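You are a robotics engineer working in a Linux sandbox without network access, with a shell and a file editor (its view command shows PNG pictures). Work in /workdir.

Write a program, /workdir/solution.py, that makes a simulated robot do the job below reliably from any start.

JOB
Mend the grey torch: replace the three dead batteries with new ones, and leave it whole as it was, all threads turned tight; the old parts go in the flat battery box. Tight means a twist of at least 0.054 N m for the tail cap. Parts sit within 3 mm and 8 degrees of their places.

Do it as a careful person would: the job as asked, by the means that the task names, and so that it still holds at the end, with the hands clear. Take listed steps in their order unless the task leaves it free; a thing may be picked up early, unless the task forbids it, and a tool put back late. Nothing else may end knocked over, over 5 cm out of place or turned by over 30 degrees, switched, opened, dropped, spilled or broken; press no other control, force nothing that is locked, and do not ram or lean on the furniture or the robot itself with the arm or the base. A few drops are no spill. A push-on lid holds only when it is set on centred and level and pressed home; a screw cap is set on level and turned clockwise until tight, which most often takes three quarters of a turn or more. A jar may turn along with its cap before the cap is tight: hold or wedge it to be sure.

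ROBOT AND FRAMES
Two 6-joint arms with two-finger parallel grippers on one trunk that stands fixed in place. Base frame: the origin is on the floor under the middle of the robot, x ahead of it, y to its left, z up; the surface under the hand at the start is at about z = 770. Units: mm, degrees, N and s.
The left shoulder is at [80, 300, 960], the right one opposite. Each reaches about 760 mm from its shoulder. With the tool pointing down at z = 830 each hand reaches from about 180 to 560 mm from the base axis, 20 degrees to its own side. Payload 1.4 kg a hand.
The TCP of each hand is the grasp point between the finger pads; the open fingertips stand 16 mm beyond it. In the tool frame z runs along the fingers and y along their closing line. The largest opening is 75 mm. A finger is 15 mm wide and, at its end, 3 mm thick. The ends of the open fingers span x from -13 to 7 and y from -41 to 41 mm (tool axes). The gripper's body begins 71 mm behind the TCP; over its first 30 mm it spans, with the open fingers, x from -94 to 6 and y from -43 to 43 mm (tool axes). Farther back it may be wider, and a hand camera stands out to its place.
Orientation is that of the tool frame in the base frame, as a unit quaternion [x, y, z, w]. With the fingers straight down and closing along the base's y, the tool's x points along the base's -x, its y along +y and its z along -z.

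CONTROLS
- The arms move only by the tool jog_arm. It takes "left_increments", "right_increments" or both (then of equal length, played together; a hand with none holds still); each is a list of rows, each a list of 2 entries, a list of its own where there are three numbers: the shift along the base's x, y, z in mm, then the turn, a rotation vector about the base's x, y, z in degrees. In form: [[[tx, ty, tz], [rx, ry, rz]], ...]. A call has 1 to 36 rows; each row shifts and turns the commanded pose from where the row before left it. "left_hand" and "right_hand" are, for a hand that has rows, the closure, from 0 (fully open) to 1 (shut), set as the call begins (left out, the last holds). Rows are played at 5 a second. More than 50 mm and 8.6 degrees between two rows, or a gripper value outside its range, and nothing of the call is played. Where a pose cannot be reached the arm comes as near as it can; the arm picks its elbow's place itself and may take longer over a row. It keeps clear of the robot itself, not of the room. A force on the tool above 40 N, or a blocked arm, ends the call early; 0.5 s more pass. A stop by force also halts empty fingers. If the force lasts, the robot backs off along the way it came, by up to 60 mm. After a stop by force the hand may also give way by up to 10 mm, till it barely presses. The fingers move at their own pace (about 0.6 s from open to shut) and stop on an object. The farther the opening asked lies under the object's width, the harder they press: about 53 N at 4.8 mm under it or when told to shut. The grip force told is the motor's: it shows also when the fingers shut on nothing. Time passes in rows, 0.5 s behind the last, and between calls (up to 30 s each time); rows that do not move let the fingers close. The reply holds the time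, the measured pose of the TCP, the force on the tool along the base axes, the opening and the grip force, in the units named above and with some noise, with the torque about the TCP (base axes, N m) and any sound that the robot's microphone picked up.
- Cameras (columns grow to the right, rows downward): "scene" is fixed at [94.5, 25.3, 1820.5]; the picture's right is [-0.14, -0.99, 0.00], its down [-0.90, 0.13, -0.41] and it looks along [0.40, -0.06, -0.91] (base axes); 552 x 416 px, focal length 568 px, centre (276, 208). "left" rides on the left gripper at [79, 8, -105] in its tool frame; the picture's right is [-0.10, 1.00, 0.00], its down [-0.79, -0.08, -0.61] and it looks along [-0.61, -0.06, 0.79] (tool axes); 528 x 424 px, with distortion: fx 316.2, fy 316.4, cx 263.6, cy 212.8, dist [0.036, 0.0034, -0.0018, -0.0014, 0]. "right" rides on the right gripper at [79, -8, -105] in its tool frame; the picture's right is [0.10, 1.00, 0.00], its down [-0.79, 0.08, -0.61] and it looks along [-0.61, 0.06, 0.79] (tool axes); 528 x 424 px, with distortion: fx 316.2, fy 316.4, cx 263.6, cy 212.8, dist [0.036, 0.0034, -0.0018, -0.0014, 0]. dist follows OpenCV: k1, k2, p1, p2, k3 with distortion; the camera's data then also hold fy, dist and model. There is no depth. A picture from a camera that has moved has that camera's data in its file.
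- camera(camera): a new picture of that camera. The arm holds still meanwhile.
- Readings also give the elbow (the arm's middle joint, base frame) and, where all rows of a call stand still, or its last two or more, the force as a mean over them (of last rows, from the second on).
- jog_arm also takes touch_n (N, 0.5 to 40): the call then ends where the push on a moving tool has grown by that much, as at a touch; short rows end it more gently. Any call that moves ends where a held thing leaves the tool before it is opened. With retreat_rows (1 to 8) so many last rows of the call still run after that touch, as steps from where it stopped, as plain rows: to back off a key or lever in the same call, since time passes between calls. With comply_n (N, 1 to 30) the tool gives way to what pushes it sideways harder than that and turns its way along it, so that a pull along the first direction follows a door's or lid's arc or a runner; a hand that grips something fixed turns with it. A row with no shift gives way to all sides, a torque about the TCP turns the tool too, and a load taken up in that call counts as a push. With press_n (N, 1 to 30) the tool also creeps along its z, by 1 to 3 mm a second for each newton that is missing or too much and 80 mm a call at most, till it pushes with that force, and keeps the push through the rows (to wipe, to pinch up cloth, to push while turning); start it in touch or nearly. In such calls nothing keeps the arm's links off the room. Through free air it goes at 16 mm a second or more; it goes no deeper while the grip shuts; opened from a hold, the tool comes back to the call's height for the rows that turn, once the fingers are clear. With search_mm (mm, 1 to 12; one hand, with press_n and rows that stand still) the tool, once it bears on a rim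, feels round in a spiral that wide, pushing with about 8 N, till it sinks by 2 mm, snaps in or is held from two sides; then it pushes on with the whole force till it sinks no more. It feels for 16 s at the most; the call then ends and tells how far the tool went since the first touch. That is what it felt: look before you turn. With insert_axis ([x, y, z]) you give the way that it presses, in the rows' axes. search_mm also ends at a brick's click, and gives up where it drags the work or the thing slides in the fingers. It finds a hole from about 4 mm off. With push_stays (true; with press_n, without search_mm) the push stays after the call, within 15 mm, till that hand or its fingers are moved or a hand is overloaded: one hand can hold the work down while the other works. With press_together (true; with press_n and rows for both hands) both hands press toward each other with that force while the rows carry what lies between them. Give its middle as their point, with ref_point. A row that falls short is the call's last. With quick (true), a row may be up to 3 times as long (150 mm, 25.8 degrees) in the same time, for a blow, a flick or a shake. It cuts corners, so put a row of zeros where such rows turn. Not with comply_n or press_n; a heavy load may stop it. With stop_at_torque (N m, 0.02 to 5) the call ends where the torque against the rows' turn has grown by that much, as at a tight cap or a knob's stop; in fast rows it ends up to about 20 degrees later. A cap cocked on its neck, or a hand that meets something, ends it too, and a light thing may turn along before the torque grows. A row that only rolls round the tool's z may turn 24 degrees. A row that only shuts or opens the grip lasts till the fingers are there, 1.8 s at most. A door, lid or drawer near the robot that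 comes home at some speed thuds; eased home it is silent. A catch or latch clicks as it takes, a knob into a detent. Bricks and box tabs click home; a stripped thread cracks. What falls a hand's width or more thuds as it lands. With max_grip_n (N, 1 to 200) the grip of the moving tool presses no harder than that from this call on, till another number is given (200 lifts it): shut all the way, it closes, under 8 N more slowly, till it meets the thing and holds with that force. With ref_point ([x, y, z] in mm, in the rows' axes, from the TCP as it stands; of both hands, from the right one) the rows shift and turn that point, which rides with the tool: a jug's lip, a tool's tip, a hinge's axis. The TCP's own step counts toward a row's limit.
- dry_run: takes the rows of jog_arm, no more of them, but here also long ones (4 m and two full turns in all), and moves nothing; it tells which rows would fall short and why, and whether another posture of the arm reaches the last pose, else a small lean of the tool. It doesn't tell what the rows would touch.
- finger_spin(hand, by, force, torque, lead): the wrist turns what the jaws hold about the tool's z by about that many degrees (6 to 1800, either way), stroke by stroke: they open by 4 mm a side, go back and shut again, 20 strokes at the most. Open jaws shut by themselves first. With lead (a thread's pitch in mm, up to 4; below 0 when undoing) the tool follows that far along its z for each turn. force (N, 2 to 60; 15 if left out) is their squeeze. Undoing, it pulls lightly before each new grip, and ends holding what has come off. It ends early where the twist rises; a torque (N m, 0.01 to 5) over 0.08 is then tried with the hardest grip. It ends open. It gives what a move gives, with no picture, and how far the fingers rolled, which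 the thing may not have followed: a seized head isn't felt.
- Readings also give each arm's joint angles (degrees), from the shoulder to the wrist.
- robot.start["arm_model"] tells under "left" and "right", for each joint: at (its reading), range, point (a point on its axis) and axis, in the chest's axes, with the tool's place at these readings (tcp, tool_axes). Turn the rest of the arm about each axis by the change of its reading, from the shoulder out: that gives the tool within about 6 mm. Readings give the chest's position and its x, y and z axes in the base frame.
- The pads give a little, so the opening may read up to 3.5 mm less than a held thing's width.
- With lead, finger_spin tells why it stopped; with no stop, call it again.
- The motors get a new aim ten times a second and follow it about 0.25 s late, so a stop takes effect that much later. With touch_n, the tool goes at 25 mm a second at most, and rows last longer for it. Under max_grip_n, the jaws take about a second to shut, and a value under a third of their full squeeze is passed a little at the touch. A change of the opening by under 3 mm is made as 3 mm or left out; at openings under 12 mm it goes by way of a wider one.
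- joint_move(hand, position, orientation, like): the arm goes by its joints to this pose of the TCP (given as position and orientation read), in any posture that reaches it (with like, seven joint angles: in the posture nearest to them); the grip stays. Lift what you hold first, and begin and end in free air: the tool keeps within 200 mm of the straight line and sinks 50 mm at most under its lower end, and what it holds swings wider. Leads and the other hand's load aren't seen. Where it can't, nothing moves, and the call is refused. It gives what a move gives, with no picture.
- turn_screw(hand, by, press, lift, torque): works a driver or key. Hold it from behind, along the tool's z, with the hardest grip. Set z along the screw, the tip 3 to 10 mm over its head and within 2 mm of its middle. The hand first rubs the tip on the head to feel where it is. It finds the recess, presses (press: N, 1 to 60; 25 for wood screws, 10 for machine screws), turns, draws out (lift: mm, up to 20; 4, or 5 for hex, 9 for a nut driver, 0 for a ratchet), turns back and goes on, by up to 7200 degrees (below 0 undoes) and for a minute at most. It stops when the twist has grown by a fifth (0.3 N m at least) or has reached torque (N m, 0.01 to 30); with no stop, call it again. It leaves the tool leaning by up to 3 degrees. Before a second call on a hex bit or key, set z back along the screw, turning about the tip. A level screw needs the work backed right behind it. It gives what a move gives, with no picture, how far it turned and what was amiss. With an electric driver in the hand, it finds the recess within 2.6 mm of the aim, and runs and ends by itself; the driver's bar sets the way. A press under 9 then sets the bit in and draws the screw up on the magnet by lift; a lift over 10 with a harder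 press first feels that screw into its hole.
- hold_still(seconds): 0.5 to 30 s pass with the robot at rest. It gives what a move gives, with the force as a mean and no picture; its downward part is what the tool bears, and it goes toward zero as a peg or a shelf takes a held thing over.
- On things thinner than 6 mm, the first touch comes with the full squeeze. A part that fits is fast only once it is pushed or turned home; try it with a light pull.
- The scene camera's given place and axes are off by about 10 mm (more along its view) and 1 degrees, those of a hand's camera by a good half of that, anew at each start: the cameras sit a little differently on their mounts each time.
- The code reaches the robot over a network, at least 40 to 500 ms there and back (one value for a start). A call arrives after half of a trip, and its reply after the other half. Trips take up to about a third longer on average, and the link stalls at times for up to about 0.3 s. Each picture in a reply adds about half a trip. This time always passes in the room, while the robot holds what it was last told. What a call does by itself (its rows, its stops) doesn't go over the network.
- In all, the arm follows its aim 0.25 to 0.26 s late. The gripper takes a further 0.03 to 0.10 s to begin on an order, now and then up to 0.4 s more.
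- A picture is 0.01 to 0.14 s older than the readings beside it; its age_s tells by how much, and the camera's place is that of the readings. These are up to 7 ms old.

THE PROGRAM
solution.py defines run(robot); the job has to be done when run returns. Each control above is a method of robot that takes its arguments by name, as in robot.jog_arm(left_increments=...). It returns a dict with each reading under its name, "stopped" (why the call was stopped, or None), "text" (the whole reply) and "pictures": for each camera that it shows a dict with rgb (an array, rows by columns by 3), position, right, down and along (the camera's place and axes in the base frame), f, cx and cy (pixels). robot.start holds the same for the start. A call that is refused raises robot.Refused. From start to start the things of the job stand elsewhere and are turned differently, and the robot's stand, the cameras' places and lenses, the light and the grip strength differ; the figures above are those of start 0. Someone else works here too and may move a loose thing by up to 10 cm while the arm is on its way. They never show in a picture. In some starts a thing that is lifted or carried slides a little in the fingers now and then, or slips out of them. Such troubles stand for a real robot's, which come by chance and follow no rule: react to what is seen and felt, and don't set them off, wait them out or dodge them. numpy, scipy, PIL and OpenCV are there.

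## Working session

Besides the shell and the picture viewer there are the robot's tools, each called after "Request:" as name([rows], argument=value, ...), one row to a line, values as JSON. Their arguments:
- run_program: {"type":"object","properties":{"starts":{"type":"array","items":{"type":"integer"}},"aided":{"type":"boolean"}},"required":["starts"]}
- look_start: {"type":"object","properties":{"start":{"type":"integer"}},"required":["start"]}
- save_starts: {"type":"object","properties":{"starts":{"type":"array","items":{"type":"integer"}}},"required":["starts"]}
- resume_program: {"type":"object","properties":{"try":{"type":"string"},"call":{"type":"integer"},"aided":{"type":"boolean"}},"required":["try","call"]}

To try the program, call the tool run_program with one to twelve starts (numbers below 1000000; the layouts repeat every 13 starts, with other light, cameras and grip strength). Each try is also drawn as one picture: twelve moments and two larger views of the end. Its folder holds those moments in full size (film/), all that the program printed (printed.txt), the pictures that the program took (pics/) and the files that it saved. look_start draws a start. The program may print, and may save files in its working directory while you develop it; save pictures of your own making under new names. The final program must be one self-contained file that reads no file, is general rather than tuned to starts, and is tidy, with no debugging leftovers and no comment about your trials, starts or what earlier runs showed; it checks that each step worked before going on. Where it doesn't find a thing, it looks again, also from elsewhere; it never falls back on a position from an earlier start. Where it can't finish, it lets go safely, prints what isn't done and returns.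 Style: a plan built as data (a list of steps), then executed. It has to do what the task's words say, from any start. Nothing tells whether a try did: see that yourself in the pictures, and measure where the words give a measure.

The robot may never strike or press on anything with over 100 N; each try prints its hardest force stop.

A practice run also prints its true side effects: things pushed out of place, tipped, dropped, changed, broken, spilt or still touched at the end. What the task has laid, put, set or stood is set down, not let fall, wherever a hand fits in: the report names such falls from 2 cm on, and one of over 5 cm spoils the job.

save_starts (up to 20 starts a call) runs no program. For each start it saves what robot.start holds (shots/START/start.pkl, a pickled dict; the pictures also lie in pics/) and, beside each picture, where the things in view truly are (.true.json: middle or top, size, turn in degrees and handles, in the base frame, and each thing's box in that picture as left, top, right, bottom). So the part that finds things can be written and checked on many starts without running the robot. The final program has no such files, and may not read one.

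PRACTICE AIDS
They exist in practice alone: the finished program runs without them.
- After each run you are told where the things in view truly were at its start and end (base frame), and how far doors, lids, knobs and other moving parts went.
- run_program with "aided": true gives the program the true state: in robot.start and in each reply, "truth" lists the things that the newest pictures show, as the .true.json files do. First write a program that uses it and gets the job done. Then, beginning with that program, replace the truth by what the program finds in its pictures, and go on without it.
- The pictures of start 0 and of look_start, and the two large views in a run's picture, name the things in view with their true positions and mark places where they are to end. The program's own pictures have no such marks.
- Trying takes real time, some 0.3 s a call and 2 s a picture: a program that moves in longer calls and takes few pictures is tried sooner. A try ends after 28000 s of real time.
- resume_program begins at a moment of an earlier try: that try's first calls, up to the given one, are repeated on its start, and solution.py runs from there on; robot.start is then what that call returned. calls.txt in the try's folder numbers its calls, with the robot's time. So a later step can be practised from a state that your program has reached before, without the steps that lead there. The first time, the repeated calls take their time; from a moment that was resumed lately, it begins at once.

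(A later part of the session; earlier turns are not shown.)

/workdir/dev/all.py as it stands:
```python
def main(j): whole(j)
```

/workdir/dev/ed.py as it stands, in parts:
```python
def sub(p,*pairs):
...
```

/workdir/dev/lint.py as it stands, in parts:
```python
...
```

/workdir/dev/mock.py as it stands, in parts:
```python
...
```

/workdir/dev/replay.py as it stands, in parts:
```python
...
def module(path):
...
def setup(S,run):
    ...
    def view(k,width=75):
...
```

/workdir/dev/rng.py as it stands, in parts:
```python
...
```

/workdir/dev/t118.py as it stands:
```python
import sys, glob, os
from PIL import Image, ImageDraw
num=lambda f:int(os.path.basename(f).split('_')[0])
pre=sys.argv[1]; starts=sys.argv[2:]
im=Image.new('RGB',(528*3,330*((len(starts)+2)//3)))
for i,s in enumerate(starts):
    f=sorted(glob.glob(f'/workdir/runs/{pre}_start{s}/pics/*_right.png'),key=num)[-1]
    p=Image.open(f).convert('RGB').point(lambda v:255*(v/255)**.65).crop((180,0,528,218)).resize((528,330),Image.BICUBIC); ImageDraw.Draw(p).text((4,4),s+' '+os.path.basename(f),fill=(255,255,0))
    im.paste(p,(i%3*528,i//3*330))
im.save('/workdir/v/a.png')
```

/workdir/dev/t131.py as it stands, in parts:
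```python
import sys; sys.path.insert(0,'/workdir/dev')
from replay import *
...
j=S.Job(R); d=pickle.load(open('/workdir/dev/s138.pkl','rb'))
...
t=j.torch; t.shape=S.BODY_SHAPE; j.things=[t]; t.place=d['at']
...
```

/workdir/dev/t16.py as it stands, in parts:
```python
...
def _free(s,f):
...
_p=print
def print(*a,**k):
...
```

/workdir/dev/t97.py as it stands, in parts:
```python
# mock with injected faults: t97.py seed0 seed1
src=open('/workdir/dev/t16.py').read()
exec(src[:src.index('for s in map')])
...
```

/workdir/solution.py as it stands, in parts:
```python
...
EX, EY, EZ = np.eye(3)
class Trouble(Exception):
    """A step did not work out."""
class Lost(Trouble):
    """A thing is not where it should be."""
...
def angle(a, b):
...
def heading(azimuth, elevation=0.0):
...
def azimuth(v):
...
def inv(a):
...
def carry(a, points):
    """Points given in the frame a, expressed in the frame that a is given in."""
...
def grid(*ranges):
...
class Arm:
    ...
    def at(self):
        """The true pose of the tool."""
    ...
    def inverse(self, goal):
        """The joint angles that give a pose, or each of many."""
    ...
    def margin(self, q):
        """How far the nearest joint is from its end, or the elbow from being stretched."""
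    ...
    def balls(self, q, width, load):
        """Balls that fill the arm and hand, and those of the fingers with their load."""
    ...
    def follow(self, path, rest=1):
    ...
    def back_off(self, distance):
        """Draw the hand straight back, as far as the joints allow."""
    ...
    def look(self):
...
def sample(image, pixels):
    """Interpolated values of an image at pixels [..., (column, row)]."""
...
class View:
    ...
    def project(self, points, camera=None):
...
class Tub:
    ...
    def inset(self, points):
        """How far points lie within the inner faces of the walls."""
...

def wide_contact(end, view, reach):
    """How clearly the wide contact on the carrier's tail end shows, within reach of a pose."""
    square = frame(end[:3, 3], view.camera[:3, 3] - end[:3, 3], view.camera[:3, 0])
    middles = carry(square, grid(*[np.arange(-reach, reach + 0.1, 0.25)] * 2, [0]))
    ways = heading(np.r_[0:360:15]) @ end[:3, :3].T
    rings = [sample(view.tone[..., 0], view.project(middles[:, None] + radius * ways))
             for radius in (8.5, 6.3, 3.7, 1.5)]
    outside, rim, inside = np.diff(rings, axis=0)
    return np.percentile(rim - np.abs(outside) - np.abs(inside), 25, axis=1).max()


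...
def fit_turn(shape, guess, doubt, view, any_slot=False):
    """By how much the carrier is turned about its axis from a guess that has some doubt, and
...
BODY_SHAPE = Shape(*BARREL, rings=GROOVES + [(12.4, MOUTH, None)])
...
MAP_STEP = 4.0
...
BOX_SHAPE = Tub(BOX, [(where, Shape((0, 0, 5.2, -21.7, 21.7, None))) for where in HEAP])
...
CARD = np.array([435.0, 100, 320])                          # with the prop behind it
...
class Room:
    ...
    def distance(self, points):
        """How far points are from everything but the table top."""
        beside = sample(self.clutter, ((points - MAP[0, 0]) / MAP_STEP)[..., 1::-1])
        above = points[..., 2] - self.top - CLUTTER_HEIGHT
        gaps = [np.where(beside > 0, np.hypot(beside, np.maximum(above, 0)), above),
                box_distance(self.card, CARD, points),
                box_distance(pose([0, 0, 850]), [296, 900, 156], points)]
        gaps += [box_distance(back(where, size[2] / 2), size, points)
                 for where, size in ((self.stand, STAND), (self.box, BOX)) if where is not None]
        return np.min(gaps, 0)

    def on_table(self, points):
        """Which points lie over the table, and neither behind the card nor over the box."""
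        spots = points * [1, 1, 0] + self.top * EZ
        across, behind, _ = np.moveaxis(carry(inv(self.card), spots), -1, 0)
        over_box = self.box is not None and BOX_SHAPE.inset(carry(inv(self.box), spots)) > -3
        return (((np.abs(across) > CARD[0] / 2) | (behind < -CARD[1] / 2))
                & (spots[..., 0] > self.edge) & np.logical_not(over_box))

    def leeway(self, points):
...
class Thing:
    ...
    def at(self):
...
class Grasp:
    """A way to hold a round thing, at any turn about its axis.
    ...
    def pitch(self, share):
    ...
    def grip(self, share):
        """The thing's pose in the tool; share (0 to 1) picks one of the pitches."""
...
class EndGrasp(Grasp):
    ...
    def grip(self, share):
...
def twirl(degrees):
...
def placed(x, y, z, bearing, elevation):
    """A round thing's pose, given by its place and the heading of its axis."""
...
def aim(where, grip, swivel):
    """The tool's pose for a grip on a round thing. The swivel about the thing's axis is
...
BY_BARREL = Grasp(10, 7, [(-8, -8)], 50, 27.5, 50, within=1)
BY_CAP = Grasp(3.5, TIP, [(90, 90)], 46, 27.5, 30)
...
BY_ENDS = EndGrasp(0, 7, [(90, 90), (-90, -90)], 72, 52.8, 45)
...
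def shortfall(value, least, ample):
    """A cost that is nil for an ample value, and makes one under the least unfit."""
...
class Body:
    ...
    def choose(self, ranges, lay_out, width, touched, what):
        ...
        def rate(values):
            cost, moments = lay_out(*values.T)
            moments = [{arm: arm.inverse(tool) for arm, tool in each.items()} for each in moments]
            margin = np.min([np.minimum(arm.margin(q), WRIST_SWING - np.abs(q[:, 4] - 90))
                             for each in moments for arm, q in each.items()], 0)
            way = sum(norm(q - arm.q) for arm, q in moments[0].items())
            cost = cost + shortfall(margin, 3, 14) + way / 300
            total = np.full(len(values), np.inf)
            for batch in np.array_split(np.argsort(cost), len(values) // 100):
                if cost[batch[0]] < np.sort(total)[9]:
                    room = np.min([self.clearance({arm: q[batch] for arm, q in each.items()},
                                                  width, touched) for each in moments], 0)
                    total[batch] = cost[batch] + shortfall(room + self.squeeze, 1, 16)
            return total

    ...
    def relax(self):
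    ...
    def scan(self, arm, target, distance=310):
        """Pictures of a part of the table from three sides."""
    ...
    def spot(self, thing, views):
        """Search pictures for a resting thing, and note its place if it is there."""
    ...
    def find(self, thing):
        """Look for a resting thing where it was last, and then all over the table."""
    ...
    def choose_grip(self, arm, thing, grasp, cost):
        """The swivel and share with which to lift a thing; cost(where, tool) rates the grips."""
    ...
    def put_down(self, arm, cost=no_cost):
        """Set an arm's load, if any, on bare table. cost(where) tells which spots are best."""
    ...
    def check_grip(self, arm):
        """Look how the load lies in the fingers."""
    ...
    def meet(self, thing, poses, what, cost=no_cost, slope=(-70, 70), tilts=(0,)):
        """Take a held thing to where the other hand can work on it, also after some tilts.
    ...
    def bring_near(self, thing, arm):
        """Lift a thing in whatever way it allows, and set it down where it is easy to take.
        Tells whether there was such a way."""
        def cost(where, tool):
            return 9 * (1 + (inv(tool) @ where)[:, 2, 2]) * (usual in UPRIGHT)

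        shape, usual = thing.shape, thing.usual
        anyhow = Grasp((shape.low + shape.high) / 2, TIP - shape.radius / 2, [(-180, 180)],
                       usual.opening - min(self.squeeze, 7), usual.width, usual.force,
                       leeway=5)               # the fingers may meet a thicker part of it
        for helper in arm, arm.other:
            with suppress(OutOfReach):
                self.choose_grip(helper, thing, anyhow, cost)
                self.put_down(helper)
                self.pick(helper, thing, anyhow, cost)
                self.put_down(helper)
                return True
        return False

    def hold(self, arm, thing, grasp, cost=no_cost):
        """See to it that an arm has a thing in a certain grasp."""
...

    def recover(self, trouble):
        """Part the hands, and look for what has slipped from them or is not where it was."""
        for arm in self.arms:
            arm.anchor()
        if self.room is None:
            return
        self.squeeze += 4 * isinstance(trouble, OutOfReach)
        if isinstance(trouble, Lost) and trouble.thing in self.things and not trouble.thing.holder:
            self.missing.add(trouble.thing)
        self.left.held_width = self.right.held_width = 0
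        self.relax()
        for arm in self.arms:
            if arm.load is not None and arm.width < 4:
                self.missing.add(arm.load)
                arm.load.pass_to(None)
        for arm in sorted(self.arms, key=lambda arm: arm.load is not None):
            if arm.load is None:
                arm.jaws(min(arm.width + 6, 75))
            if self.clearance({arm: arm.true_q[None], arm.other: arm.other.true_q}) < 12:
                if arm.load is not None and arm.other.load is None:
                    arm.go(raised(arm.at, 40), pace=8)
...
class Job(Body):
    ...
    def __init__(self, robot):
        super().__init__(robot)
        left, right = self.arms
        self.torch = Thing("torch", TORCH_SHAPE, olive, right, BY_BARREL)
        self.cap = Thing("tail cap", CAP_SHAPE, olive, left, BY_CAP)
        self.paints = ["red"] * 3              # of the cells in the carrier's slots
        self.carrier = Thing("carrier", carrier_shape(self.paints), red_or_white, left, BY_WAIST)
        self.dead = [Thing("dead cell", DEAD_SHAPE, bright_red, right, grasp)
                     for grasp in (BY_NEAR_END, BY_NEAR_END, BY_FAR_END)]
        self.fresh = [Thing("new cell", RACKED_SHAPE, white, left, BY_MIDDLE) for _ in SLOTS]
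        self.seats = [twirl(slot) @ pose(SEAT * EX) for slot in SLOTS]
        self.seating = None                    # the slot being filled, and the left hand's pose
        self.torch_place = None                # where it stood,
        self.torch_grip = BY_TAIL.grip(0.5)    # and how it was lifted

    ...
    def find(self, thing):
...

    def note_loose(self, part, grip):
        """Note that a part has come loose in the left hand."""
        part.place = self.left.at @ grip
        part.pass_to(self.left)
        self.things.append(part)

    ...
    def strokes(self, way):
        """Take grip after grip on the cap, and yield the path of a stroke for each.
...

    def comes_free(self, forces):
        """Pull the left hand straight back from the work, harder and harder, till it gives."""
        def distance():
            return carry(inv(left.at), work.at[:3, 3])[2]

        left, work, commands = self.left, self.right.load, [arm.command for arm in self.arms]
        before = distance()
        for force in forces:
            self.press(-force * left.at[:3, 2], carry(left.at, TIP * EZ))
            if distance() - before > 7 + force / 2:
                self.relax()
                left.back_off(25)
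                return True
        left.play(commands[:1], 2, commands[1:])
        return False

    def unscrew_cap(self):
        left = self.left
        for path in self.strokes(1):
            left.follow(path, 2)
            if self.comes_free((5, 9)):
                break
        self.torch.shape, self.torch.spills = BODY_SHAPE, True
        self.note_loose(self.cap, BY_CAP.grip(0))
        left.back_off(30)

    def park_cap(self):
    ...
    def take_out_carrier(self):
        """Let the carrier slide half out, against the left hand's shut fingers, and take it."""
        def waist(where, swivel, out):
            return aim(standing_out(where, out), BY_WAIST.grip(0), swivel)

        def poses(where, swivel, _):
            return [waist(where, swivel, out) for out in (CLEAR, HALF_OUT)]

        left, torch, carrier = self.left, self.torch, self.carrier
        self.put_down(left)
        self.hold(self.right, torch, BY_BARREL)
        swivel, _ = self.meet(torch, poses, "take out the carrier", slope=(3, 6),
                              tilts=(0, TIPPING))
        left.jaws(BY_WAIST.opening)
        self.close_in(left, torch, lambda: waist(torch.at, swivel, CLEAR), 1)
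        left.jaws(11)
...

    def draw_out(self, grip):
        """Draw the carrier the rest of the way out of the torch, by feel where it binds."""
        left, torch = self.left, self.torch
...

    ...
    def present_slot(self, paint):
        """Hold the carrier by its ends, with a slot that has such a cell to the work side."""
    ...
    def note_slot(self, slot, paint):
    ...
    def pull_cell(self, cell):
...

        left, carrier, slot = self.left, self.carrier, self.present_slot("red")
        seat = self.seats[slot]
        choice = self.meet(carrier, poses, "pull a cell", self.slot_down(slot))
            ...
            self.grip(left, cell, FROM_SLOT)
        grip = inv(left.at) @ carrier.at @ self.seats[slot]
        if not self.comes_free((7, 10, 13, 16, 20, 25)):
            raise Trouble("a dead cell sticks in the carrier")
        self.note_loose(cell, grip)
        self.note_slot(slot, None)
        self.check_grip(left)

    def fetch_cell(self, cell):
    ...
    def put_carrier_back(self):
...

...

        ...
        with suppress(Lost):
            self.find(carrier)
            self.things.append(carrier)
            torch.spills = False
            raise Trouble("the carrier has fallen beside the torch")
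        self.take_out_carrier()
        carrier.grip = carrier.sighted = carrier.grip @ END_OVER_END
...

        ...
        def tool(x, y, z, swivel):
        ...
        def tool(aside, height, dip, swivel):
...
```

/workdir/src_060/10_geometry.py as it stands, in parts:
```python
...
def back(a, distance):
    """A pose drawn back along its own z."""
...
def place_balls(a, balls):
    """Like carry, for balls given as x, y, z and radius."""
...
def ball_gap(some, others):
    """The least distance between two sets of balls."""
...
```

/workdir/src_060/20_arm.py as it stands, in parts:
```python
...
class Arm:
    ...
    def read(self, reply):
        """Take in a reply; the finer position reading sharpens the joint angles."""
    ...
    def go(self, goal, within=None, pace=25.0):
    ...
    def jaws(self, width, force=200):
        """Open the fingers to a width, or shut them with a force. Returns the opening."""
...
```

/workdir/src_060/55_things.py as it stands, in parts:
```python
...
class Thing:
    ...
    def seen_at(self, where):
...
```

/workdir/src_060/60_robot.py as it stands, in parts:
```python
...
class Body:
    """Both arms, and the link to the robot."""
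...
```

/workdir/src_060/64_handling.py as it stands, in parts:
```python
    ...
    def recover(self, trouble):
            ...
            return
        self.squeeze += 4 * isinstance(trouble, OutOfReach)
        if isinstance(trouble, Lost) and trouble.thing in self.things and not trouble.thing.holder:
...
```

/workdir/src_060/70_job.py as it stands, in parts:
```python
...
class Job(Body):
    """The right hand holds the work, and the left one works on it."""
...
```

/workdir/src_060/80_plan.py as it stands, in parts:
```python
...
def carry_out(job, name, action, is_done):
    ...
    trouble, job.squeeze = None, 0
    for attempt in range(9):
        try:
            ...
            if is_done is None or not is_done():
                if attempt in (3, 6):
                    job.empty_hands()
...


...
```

```bash
cd /workdir; cat > dev/p061.py <<'E'
import sys; sys.path.insert(0,'/workdir/dev')
from ed import *
# the leaning card has its own shape
sub('50','''        gaps = [np.where(beside > 0, np.hypot(beside, np.maximum(above, 0)), above),
''','''        to_clutter = np.where(beside > 0, np.hypot(beside, np.maximum(above, 0)), above)
        gaps = [np.where((beside < MAP_STEP) & self.over_card(points, 6), np.inf, to_clutter),
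''')
sub('50','''    def on_table(self, points):
        """Which points lie over the table, and neither behind the card nor over the box."""
        spots = points * [1, 1, 0] + self.top * EZ
        across, behind, _ = np.moveaxis(carry(inv(self.card), spots), -1, 0)
        over_box = self.box is not None and BOX_SHAPE.inset(carry(inv(self.box), spots)) > -3
        return (((np.abs(across) > CARD[0] / 2) | (behind < -CARD[1] / 2))
                & (spots[..., 0] > self.edge) & np.logical_not(over_box))
''','''    def over_card(self, points, margin=0):
        """Which points lie over the leaning card or behind it, give or take a margin."""
        spots = carry(inv(self.card), points * [1, 1, 0] + self.top * EZ)
        return ((np.abs(spots[..., 0]) < CARD[0] / 2 + margin)
                & (spots[..., 1] > -CARD[1] / 2 - margin))

    def on_table(self, points):
        """Which points lie over the table, and neither behind the card nor over the box."""
        over_box = self.box is not None and BOX_SHAPE.inset(carry(inv(self.box), points)) > -3
        return (points[..., 0] > self.edge) & ~(self.over_card(points) | over_box)
''')
sub('64','''                       usual.opening - min(self.squeeze, 7), usual.width, usual.force,
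                       leeway=5)               # the fingers may meet a thicker part of it
''','''                       max(usual.opening - 1.5 * self.squeeze, 2 * shape.radius + 6.6),
                       usual.width, usual.force, leeway=5)    # a thicker part may be met
''')
# a part counts as loose as soon as it has come free
sub('70','''    def comes_free(self, forces):
        """Pull the left hand straight back from the work, harder and harder, till it gives."""
''','''    def comes_free(self, forces, note=lambda: None):
        """Pull the left hand straight back from the work, harder and harder, till it gives.
        note is called as soon as it has, since what has come free may slip at once."""
''')
sub('70','''            if distance() - before > 7 + force / 2:
                self.relax()
''','''            if distance() - before > 7 + force / 2:
                note()
                self.relax()
''')
sub('70','''        left = self.left
        for path in self.strokes(1):
            left.follow(path, 2)
            if self.comes_free((5, 9)):
                break
        self.torch.shape, self.torch.spills = BODY_SHAPE, True
        self.note_loose(self.cap, BY_CAP.grip(0))
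        left.back_off(30)
''','''        def note():
            self.torch.shape, self.torch.spills = BODY_SHAPE, True
            self.note_loose(self.cap, BY_CAP.grip(0))

        for path in self.strokes(1):
            self.left.follow(path, 2)
            if self.comes_free((5, 9), note):
                return self.left.back_off(30)
''')
sub('70','''        left, carrier, slot = self.left, self.carrier, self.present_slot("red")
''','''        def note():
            self.note_loose(cell, grip)
            self.note_slot(slot, None)

        left, carrier, slot = self.left, self.carrier, self.present_slot("red")
''')
sub('70','''        grip = inv(left.at) @ carrier.at @ self.seats[slot]
        if not self.comes_free((7, 10, 13, 16, 20, 25)):
            raise Trouble("a dead cell sticks in the carrier")
        self.note_loose(cell, grip)
        self.note_slot(slot, None)
        self.check_grip(left)
''','''        grip, self.pulled = inv(left.at) @ carrier.at @ self.seats[slot], (cell, slot)
        if not self.comes_free((7, 10, 13, 16, 20, 25), note):
            raise Trouble("a dead cell sticks in the carrier")
        self.check_grip(left)
''')
sub('70','''        self.torch_place = None                # where it stood,
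''','''        self.pulled = None                     # the dead cell that was last pulled at, and its slot
        self.torch_place = None                # where it stood,
''')
sub('70','''    def note_loose(self, part, grip):
''','''    def recover(self, trouble):
        """Also see whether a dead cell has sprung from its slot and from the fingers at once."""
        super().recover(trouble)
        (cell, slot), self.pulled = self.pulled or (None, None), None
        if cell and self.paints[slot] == "red" and self.right.load is self.carrier:
            cell.place = self.right.at @ self.carrier.grip @ self.seats[slot]
            if redness(cell.place, self.right.look()) < 0.25:
                self.things.append(cell)
                self.note_slot(slot, None)
                super().recover(Lost(cell))

    def note_loose(self, part, grip):
''')
sub('45','''def wide_contact(end, view, reach):
''','''def redness(seat, view):
    """How red the place of a cell looks, on the bare side of its slot."""
    facing = 0.7 * azimuth(carry(inv(seat), view.camera[:3, 3]))
    skin = 5.2 * heading(facing + np.arange(-36, 37, 6)) + grid([0], [0], range(-18, 19))[:, None]
    tones = sample(view.tone - view.ground, view.project(carry(seat, skin)))
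    return np.median(tones[..., 0] - tones[..., 1])


def wide_contact(end, view, reach):
''')
# the carrier may slip while it is drawn out
sub('70','''        self.put_down(left)
        self.hold(self.right, torch, BY_BARREL)
        swivel, _ = self.meet(torch, poses, "take out the carrier", slope=(3, 6),
''','''        self.put_down(left)
        if carrier.grasp is not None and self.spot(carrier, self.scan(left, torch.at[:3, 3])):
            self.note_fallen()                 # it has slipped from an earlier grip
        self.hold(self.right, torch, BY_BARREL)
        swivel, _ = self.meet(torch, poses, "take out the carrier", slope=(3, 6),
''')
sub('70','''    def draw_out(self, grip):
''','''    def note_fallen(self):
        self.things.append(self.carrier)
        self.torch.spills = False
        raise Trouble("the carrier has fallen beside the torch")

    def draw_out(self, grip):
''')
sub('70','''            self.find(carrier)
            self.things.append(carrier)
            torch.spills = False
            raise Trouble("the carrier has fallen beside the torch")
''','''            self.find(carrier)
            self.note_fallen()
''')
E
python3 dev/p061.py && ./mk.py && python3 dev/lint.py; awk 'length>100' solution.py; cp solution.py dev/c061.py
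cat >> dev/t131.py <<'E'
  for sq in 0,4,8,12,16:
    j.squeeze=sq; shape,usual=t.shape,t.usual
    g=S.Grasp((shape.low+shape.high)/2,S.TIP-shape.radius/2,[(-180,180)],max(usual.opening-1.5*sq,2*shape.radius+6.6),usual.width,usual.force)
    try:
      v=j.choose_grip(j.right,t,g,S.no_cost); tool=S.aim(t.at,g.grip(v[1]),v[0]); q=j.right.inverse(tool)[None]; b,ti=j.right.balls(q,g.opening,None)
      print('anyhow',sq,g.opening,v,g.pitch(v[1]),'z',tool[:3,2]*100,[(j.room.distance(P[0,:,:3])-P[0,:,3]).min().round(1) for P in (b,ti)])
    except S.Trouble as e: print(sq,e)
E
python3 dev/t131.py dev/c061.py
cat > dev/t132.py <<'E'
import sys; sys.path.insert(0,'/workdir/dev')
from replay import *
S=module('/workdir/dev/c061.py'); j,view=setup(S,'061_start131')
c=j.carrier; r=j.right
v=view(307,52.8); best=None
for share in 0,0.9:
  g=S.BY_ENDS.grip(share); t,d,sh=S.fit_turn(c.shape,r.at@g,360,v); g=g@S.twirl(t)
  ask=[S.angle((g@s)[:3,0],S.WORK_SIDE) for s in j.seats]; k=int(np.argmin(ask)); print('askew',np.round(ask),d)
  for n in 303,307,319,333,340,350,356,363,371:
    w=view(n,52.8); print(n,[round(float(S.redness(r.at@g@S.twirl(e)@j.seats[k],w)),2) for e in (-25,-12,0,12,25)])
  v=view(307,52.8); break
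j.torch.shape=S.BODY_SHAPE; j.torch.place=S.placed(349,-14,782,0,0); j.things=[j.torch,c]
j.note_slot(0,None); c.place=S.placed(335,130,780,0,0)
for ks in (408,410,412),(446,448,450),(483,485,487):
  print('carrier',j.spot(c,[view(k) for k in ks]),c.at[:3,3])
d=j.dead[0]; d.place=S.placed(330,20,860,90,0); j.things.append(d)
for ks in (420,423,425),(458,460,462):
  print('cell',j.spot(d,[view(k) for k in ks]),d.at[:3,3])
E
python3 dev/t132.py
```

```text
unused in reddish {'light'}
unused in bright_red {'light', 'yellow'}
unused in motley {'red', 'yellow'}
unused in olive {'yellow'}
unused in power_symbol {'yellow'}
['print(f"The tail cap stops at a twist of {twists[-1]:.2f} N m.")', 'print(f"{name}: {trouble}")', 'print("Not done:", "; ".join(name for name, _, _ in plan))', 'print("The torch is mended, and its dead cells are in the flat battery box.")']
-40 [[ 24.  96.   1. 123.  78. -66.]] [-34.] card -80.0 -21.0 all -80.0 -21.0 tips 107.0
-30 [[ 25.  80.  28. 102.  81. -62.]] [-13.] card -86.0 -34.0 all -86.0 -34.0 tips 105.0
-20 [[ 27.  64.  56.  81.  85. -58.]] [8.] card -60.0 -23.0 all -60.0 -23.0 tips 103.0
-10 [[ 29.  54.  72.  66.  90. -54.]] [23.] card -29.0 -12.0 all -29.0 -12.0 tips 101.0
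0 [[ 31.  47.  85.  53.  96. -51.]] [36.] card 1.0 -9.0 all 1.0 -9.0 tips 0.0
10 [[ 34.  41.  97.  40. 102. -48.]] [49.] card 15.0 -7.0 all 15.0 -7.0 tips 101.0
20 [[ 37.  37. 106.  28. 109. -46.]] [61.] card 29.0 -5.0 all 29.0 -5.0 tips 103.0
30 [[ 39.  35. 115.  15. 117. -45.]] [61.] card 42.0 -2.0 all 41.0 -2.0 tips 105.0
40 [[ 42.  34. 122.   2. 125. -44.]] [54.] card 53.0 2.0 all 33.0 0.0 tips 107.0
0 there is no room or reach to pick up the torch
4 there is no room or reach to pick up the torch
8 [10.7  0.2]
12 [9.2 0.5]
16 [9.1 1. ]
28 [0.3 0.2]
0 there is no room or reach to pick up the torch
4 there is no room or reach to pick up the torch
anyhow 8 38.6 [16.5  0.5] -0.5784262390995991 z [ 28.1  -4.5 -95.9] [np.float64(32.4), np.float64(-2.2)]
anyhow 12 38.6 [14.9  0.5] -7.181064626606087 z [ 23.7 -15.5 -95.9] [np.float64(21.9), np.float64(-2.8)]
anyhow 16 38.6 [-0.1  0.5] -12.512384056547148 z [ -2.9 -21.3 -97.7] [np.float64(-4.2), np.float64(-4.9)]
misfit 0.2512863735209917 [ 0.2  0.7 -0.2  2.6  1.  -0. ] [-0.5  0.1  0.5  2.9 -1.  -1.5]
top 767.5
askew [108.  12. 132.] 4.072189670675513
303 [0.54, 0.6, 0.69, 0.74, 0.79]
307 [0.57, 0.57, 0.58, 0.65, 0.77]
319 [0.4, 0.47, 0.6, 0.72, 0.83]
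333 [-0.08, -0.08, -0.08, -0.08, -0.08]
340 [-0.01, -0.02, -0.06, -0.08, -0.09]
350 [-0.04, -0.05, -0.06, -0.07, -0.08]
356 [-0.03, -0.03, -0.07, -0.09, -0.09]
363 [-0.01, -0.03, -0.06, -0.09, -0.09]
371 [-0.01, -0.01, -0.04, -0.07, -0.08]
carrier True [339.  128.8 776.6]
carrier True [339.5 128.6 776.9]
carrier True [339.8 128.7 776.4]
cell True [399.3 -40.1 772.1]
cell True [399.2 -40.4 772.5]
```

```bash
cd /workdir; python3 - <<'E'
import sys; sys.path.insert(0,'/workdir/dev')
from ed import *
sub('62','shortfall(room + self.squeeze, 1, 16)','shortfall(room, 1 - self.squeeze, 16)')
E
./mk.py; cp solution.py dev/c061.py; python3 dev/t131.py dev/c061.py | tail -11; python3 dev/t118.py 061 130 132 133 134 135 136 137 139; cp v/a.png v/b.png; python3 - <<'E'
import glob,os
for s in 130,139:
  n=sorted((int(os.path.basename(f).split('_')[0]),os.path.basename(f).split('_')[1][0]) for f in glob.glob(f'/workdir/runs/061_start{s}/pics/*.png'))
  print(s,' '.join(f'{a}{b}' for a,b in n[-75:]))
E
./mk.py dev/all.py >/dev/null; (timeout 280 python3 dev/t16.py 0 3 8 > /tmp/m1.txt 2>&1 &) ; (timeout 280 python3 dev/t97.py 0 4 > /tmp/m2.txt 2>&1 &); (timeout 280 python3 dev/t122.py 0 4 > /tmp/m3.txt 2>&1 &); sleep 8; cp dev/c061.py solution.py; nproc
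```

```text
0 there is no room or reach to pick up the torch
4 there is no room or reach to pick up the torch
8 [10.7  0.2]
12 [9.1 0.6]
16 [9.1 0.2]
28 [2.5 0.1]
0 there is no room or reach to pick up the torch
4 there is no room or reach to pick up the torch
anyhow 8 38.6 [16.1  0.5] -2.047347616224016 z [ 27.1  -6.9 -96. ] [np.float64(30.0), np.float64(-2.4)]
anyhow 12 38.6 [0.4 0.5] -12.59756312684047 z [ -2.2 -21.5 -97.6] [np.float64(-3.7), np.float64(-4.9)]
anyhow 16 38.6 [0.2 0.5] -12.726380650125918 z [ -2.5 -21.7 -97.6] [np.float64(-4.0), np.float64(-4.9)]
130 998r 1020r 1024l 1028l 1031l 1043r 1044l 1046l 1051l 1054l 1055r 1109r 1112l 1117l 1135l 1151l 1167l 1183r 1186l 1190l 1192l 1202l 1206r 1208r 1210r 1213r 1220r 1222r 1224r 1234l 1250l 1259l 1261l 1263l 1267r 1270r 1273r 1286r 1294l 1296l 1298l 1302r 1306r 1308r 1315r 1317r 1322r 1330r 1333r 1341l 1343l 1345l 1349r 1352r 1355r 1362r 1365r 1367r 1376r 1380r 1382r 1384r 1387r 1392r 1394r 1399r 1401r 1405r 1415r 1418l 1421l 1424l 1429l 1431l 1447l
139 849r 852l 857l 859l 870r 874r 877r 882l 888r 892l 899l 900l 901r 924r 927l 931l 934l 945r 946l 948l 954l 956l 957r 999r 1002l 1008l 1024l 1043l 1061l 1083r 1086l 1091l 1094l 1102l 1107r 1109r 1111r 1114r 1118r 1121r 1126r 1128r 1131r 1144r 1147r 1155l 1157l 1160l 1170l 1181l 1185r 1189r 1193r 1199r 1213r 1221r 1224r 1226r 1231r 1233r 1235r 1242r 1245r 1248r 1251r 1255r 1257r 1260r 1268r 1271l 1273l 1276l 1282l 1284l 1301l
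2
```

View /workdir/v/b.png

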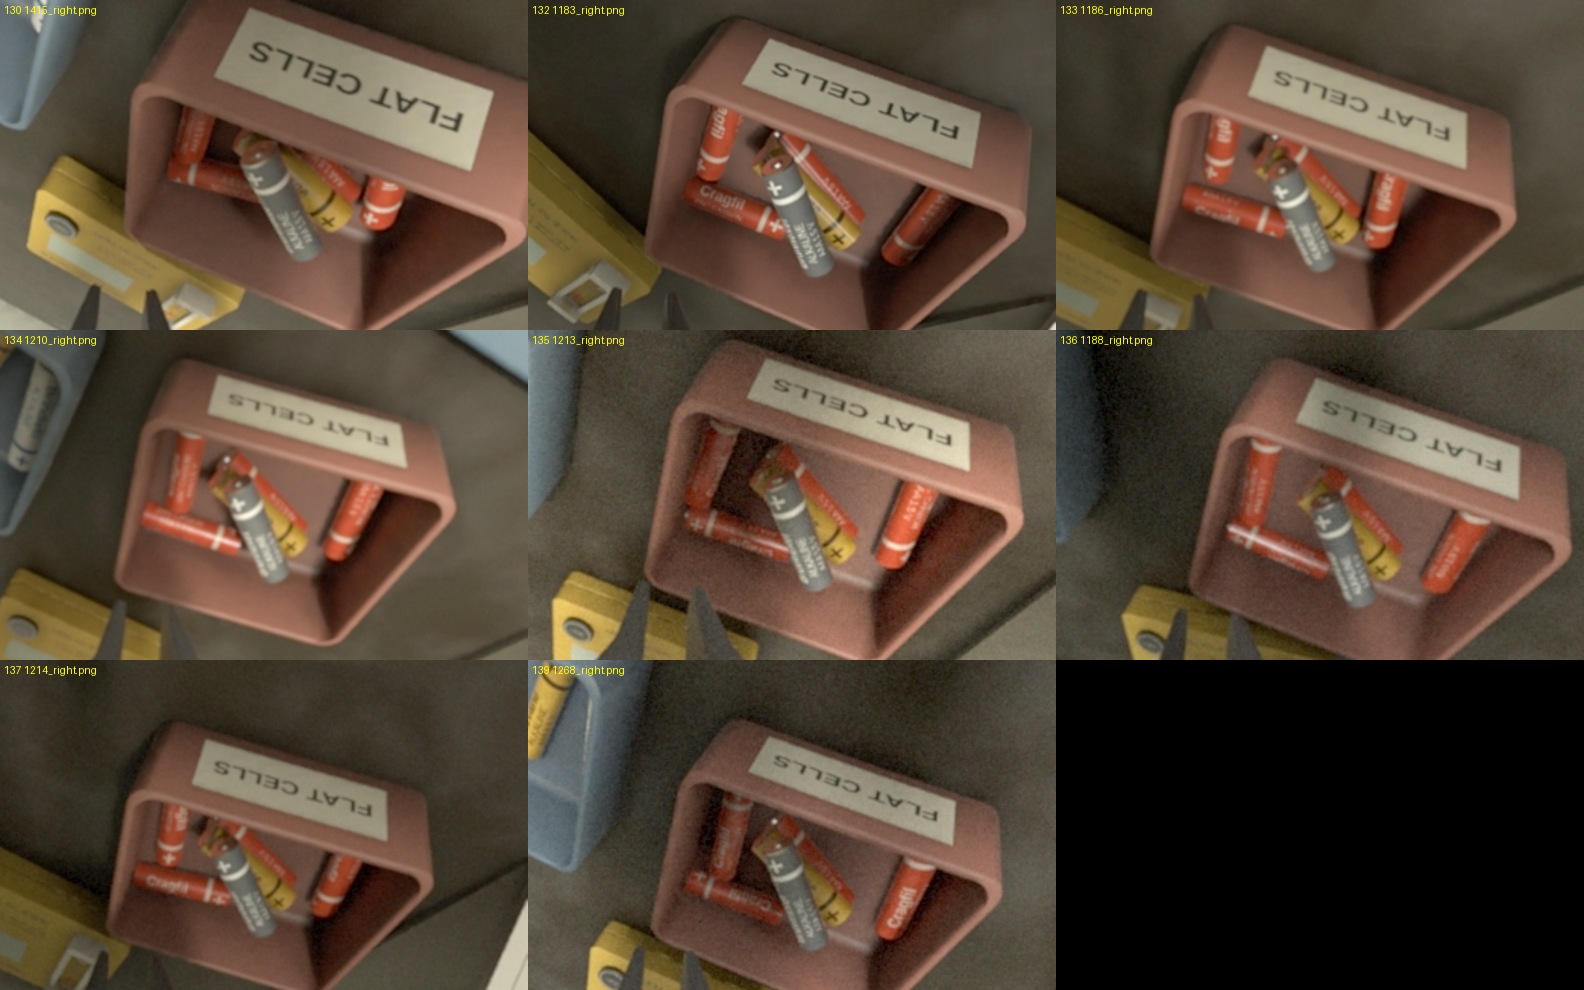

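```bash
cd /workdir; python3 dev/rng.py 061_start130 1213 1365 7; cp v/a.png v/b.png; python3 dev/rng.py 061_start139 1147 1200 5; tail -5 /tmp/m1.txt /tmp/m2.txt /tmp/m3.txt | cut -c1-200
```

```text
tail: option used in invalid context -- 5
```

View /workdir/v/b.png

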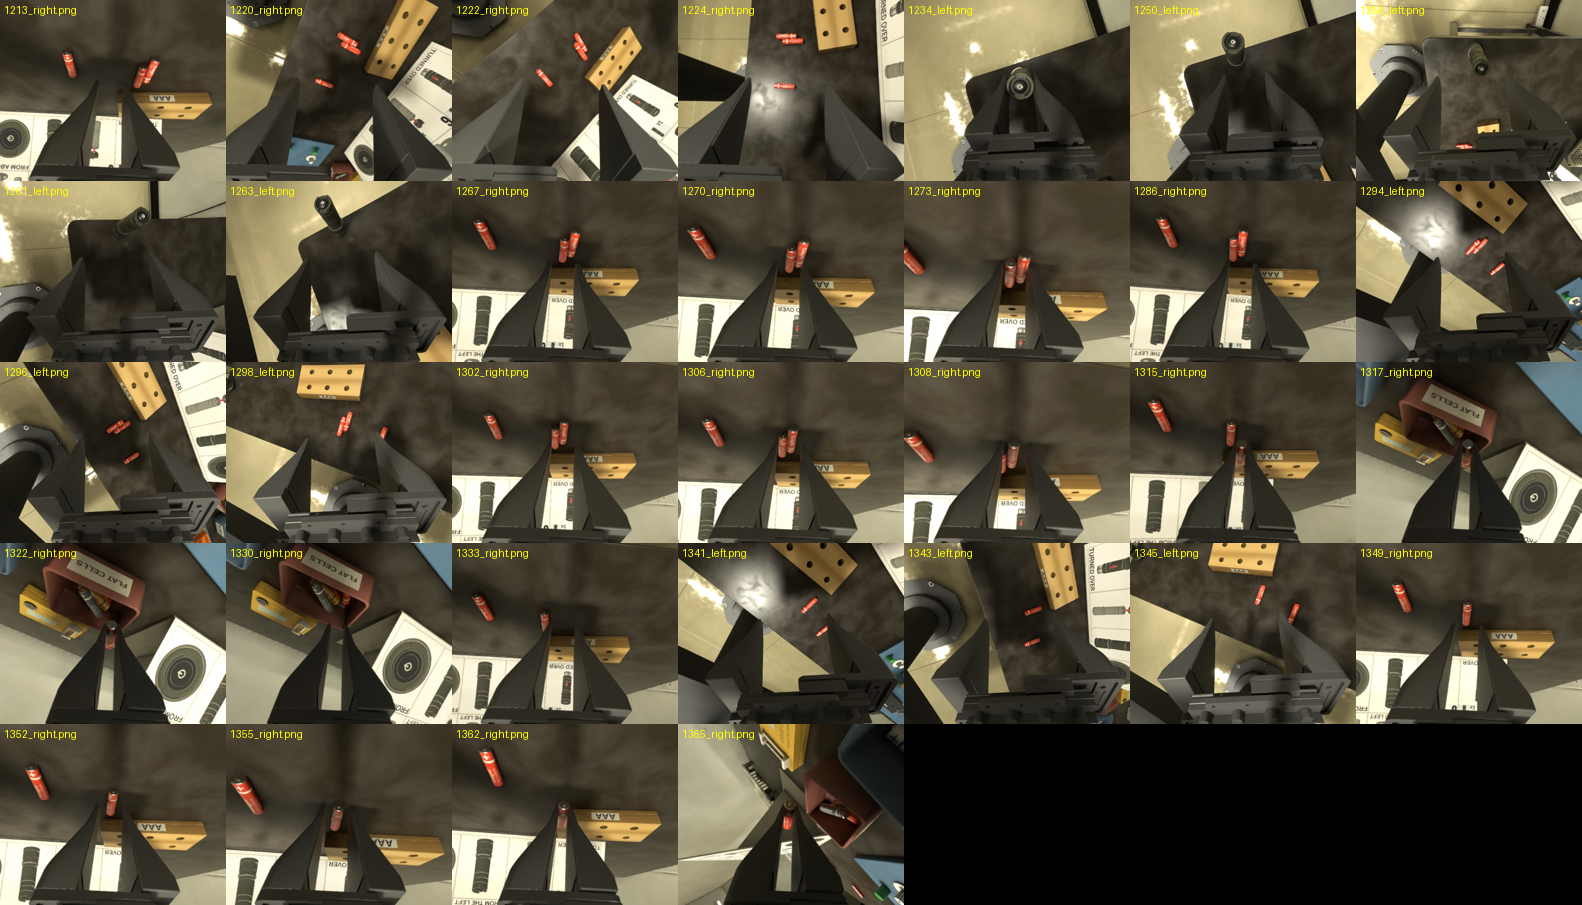

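View /workdir/v/a.png

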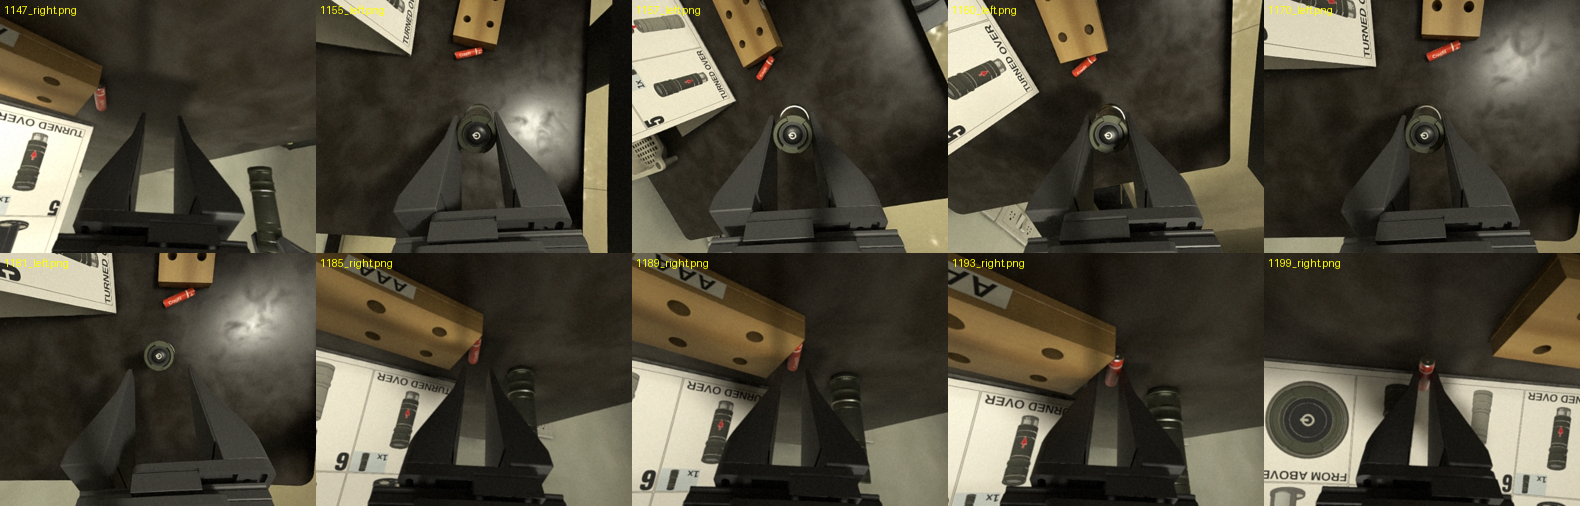

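```bash
cd /workdir; for f in /tmp/m1.txt /tmp/m2.txt /tmp/m3.txt; do echo == $f; grep -a "END\|FAIL\|CRASH\|Error\|---\|slip\|moved\|done" $f | cut -c1-170 | tail -n 14; done; pgrep -af "dev/t" ; head -c 1500 dev/t16.py
```

```text
== /tmp/m1.txt
--- 0 324.0
    if not carry_out(j,*st): _p('FAILED'); break
TypeError: _free() takes 2 positional arguments but 3 were given
== /tmp/m2.txt
CRASH 1 Traceback (most recent call last):
    if not carry_out(j,*st): _p('FAILED',seed,st[0]); break
TypeError: _free() takes 2 positional arguments but 3 were given
END 1 64 [  35. -152.   31.]
--- seed 2 layout 2 494
CRASH 2 Traceback (most recent call last):
    if not carry_out(j,*st): _p('FAILED',seed,st[0]); break
TypeError: _free() takes 2 positional arguments but 3 were given
END 2 62 [ 18. -97.  47.]
--- seed 3 layout 3 479
CRASH 3 Traceback (most recent call last):
    if not carry_out(j,*st): _p('FAILED',seed,st[0]); break
TypeError: _free() takes 2 positional arguments but 3 were given
END 3 58 [  66. -178.   41.]
== /tmp/m3.txt
    if not carry_out(j,*st): _p('FAILED',seed,st[0]); break
TypeError: _free() takes 2 positional arguments but 3 were given
END 1 64 [  35. -152.   31.] 3
--- seed 2 layout 2 ('torch', 'take the torch')
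   moved ('torch', array([348.,  87.]), array([329., 147.]), 0)
CRASH 2 Traceback (most recent call last):
    if not carry_out(j,*st): _p('FAILED',seed,st[0]); break
TypeError: _free() takes 2 positional arguments but 3 were given
END 2 86 [  38. -143.   31.] 3
--- seed 3 layout 3 ('torch', 'put the carrier')
CRASH 3 Traceback (most recent call last):
    if not carry_out(j,*st): _p('FAILED',seed,st[0]); break
TypeError: _free() takes 2 positional arguments but 3 were given
END 3 58 [  66. -178.   41.] 2
exec(open('/workdir/dev/mock.py').read())
def _grip(s,a,t,g): a.jaws(g.width); t.grasp=g
Body.grip=_grip
def _feel(s,site,edge,stages):
    p=[12,0,-20] if stages[-1]==ENTERING[-1] else [12,0,-2] if stages is CAPPING else [0,0,0]
    s.left.go(dipped(s.right.load.at@site,p,0)@inv(edge),pace=3)
Job.feel_in=_feel
Job.push=lambda *a:None
Job.stands_proud=lambda *a:np.zeros(2)
Job.measure_both=lambda s,*a:[a.look() for a in s.arms]
TAP.rel=TAP.tr
def _free(s,f):
    for _ in f: s.relax()
    if f[0]==0: return False
    s.left.go(back(s.left.at,40)); return True
Job.comes_free=_free
def _tight(s):
    for p in s.strokes(-1): s.left.follow(p); s.let_go(s.left); return 500
Job.turn_tight=_tight
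Room.find_box=lambda *a:True
Job.check_boxed=lambda s,*a:s.scan(s.right,s.room.box[:3,3])
_p=print
def print(*a,**k):
    if V_ or 'TROUBLE' in str(a[0]) or ':' in str(a[0]) or str(a[0]).startswith(('---','    ')): _p(*a,**k)
V_=os.environ.get('V')
for s in map(int,sys.argv[1:]):
    j=layout(s); j.torch.shape=TORCH_SHAPE; j.cap.shape=CAP_SHAPE; [setattr(d,'shape',DEAD_SHAPE) for d in j.dead]; t=time.time(); j.torch_place=j.torch.place=pose(np.array([p for n,p in j.T if n=='torch'][0])-[3,0,2.5]); j.things=[j.torch]+j.fresh; print('---',s,j.room.edge)
    j.room.box[:2,3]=np.array([p for n,p in j.T if n=='flat battery box'][0][:2])-[3,0]
    for c,p in zip(j.fresh,sorted([p for n,p in j.T if n=='new white battery'],key=lambda p:p[1])): c.place=pose(np.array(p)-[3,0,2.5]); c.shape=RACKED_SHAP
```

```bash
cd /workdir; python3 - <<'E'
import sys; sys.path.insert(0,'/workdir/dev')
from ed import *
sub('80','for attempt in range(9):','for attempt in range(12):')
sub('80','if attempt in (3, 6):','if attempt in (3, 6, 9):')
sub('64','self.squeeze += 4 * isinstance(trouble, OutOfReach)','self.squeeze = min(self.squeeze + 4 * isinstance(trouble, OutOfReach), 28)')
s=open('dev/t16.py').read()
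s=s.replace("def _free(s,f):","def _free(s,f,note=lambda:None):").replace("s.left.go(back(s.left.at,40)); return True","s.left.go(back(s.left.at,15)); note(); s.left.back_off(25); return True")
s=s.replace("Job.comes_free=_free","Job.comes_free=_free\nredness=lambda *a:0.6")
open('dev/t16.py','w').write(s)
E
cat > dev/t133.py <<'E'
# mock: a dead cell springs away in the pull; a slip right after it came free; the carrier slips while drawn out
src=open('/workdir/dev/t16.py').read()
exec(src[:src.index('for s in map')])
N={'pull':0,'draw':0}; EMPTY=[0]
def free(s,f,note=lambda:None):
    if len(f)==6:
        N['pull']+=1
        if N['pull']==1: s.left.jaws(0); raise Trouble('slipped, cell stays')
        if N['pull']==2: s.left.jaws(0); EMPTY[0]=1; raise Trouble('slipped, cell gone')
        if N['pull']==3: s.left.go(back(s.left.at,15)); note(); s.left.held_width=0; s.left.jaws(0); raise Trouble('slipped after coming free')
    return _free(s,f,note)
Job.comes_free=free
def redness(*a):
    e=EMPTY[0]; EMPTY[0]=0; _p('   redness asked',e); return 0 if e else 0.6
_d=Job.draw_out
def draw(s,g):
    N['draw']+=1
    if N['draw']==1: s.left.jaws(0); raise Trouble('carrier slipped')
    return _d(s,g)
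Job.draw_out=draw
def spot(s,t,views):
    R=np.random.default_rng(len(s.things))
    for _ in range(500):
        w=placed(R.uniform(s.room.edge+40,450),R.uniform(-80,200),s.room.top+t.shape.radius,R.uniform(0,360),0); b=place_balls(w,t.shape.balls)
        if (s.room.leeway(b[:,:3])-b[:,3]).min()>8 and all(ball_gap(b,place_balls(e.at,e.shape.balls))>8 for e in s.things if e is not t and e.holder is None): break
    _p('   spotted',t.name,w[:2,3].round()); t.seen_at(w); return True
Body.spot=spot
exec(src[src.index('for s in map'):])
E
./mk.py dev/all.py >/dev/null; (timeout 200 python3 dev/t16.py 0 3 8 > /tmp/m1.txt 2>&1 &) ; timeout 200 python3 dev/t133.py 1 5 > /tmp/m4.txt 2>&1; timeout 100 python3 dev/t97.py 0 3 > /tmp/m2.txt 2>&1;  for f in /tmp/m1.txt /tmp/m4.txt /tmp/m2.txt; do echo == $f; grep -av "TROUBLE" $f | cut -c1-170 | tail -n 32; done
```

```text
== /tmp/m1.txt
--- 0 324.0
47.2 1160 620 200 torch off [-0. -1.  3.]
--- 3 228.0
47.8 1148 625 200 torch off [-0.  1.  3.]
--- 8 176.0
Traceback (most recent call last):
  File "/workdir/dev/t16.py", line 29, in <module>
    j.room.box[:2,3]=np.array([p for n,p in j.T if n=='flat battery box'][0][:2])-[3,0]
    ~~~~~~~~~~^^^^^^
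TypeError: 'NoneType' object does not support item assignment
== /tmp/m4.txt
--- 1 228.0
take out the carrier: carrier slipped
   spotted carrier [415. 146.]
take out the carrier: the carrier has fallen beside the torch
Traceback (most recent call last):
  File "/workdir/dev/t133.py", line 28, in <module>
    exec(src[src.index('for s in map'):])
    ~~~~^^^^^^^^^^^^^^^^^^^^^^^^^^^^^^^^^
  File "<string>", line 7, in <module>
ValueError: matmul: Input operand 0 does not have enough dimensions (has 0, gufunc core with signature (n?,k),(k,m?)->(n?,m?) requires 1)
== /tmp/m2.txt
--- seed 0 layout 0 502
put the carrier back: slip (506, 'carrier', array([412., -49.]))
    cost [8.01] [3.2 0.3]
      [('left', array([  47.,   53.,   72.,   52.,   88., -127.]), np.float64(-9.0))] room [5.2]
      [('left', array([  47.,   48.,   68.,   61.,   88., -127.]), np.float64(-9.0))] room [46.8]
      [('left', array([  47.,   50.,   69.,   58.,   88., -127.]), np.float64(-9.0))] room [32.4]
put the carrier back: there is no room or reach to pick up the carrier
END 0 1384 [-1.  1.  3.]
```

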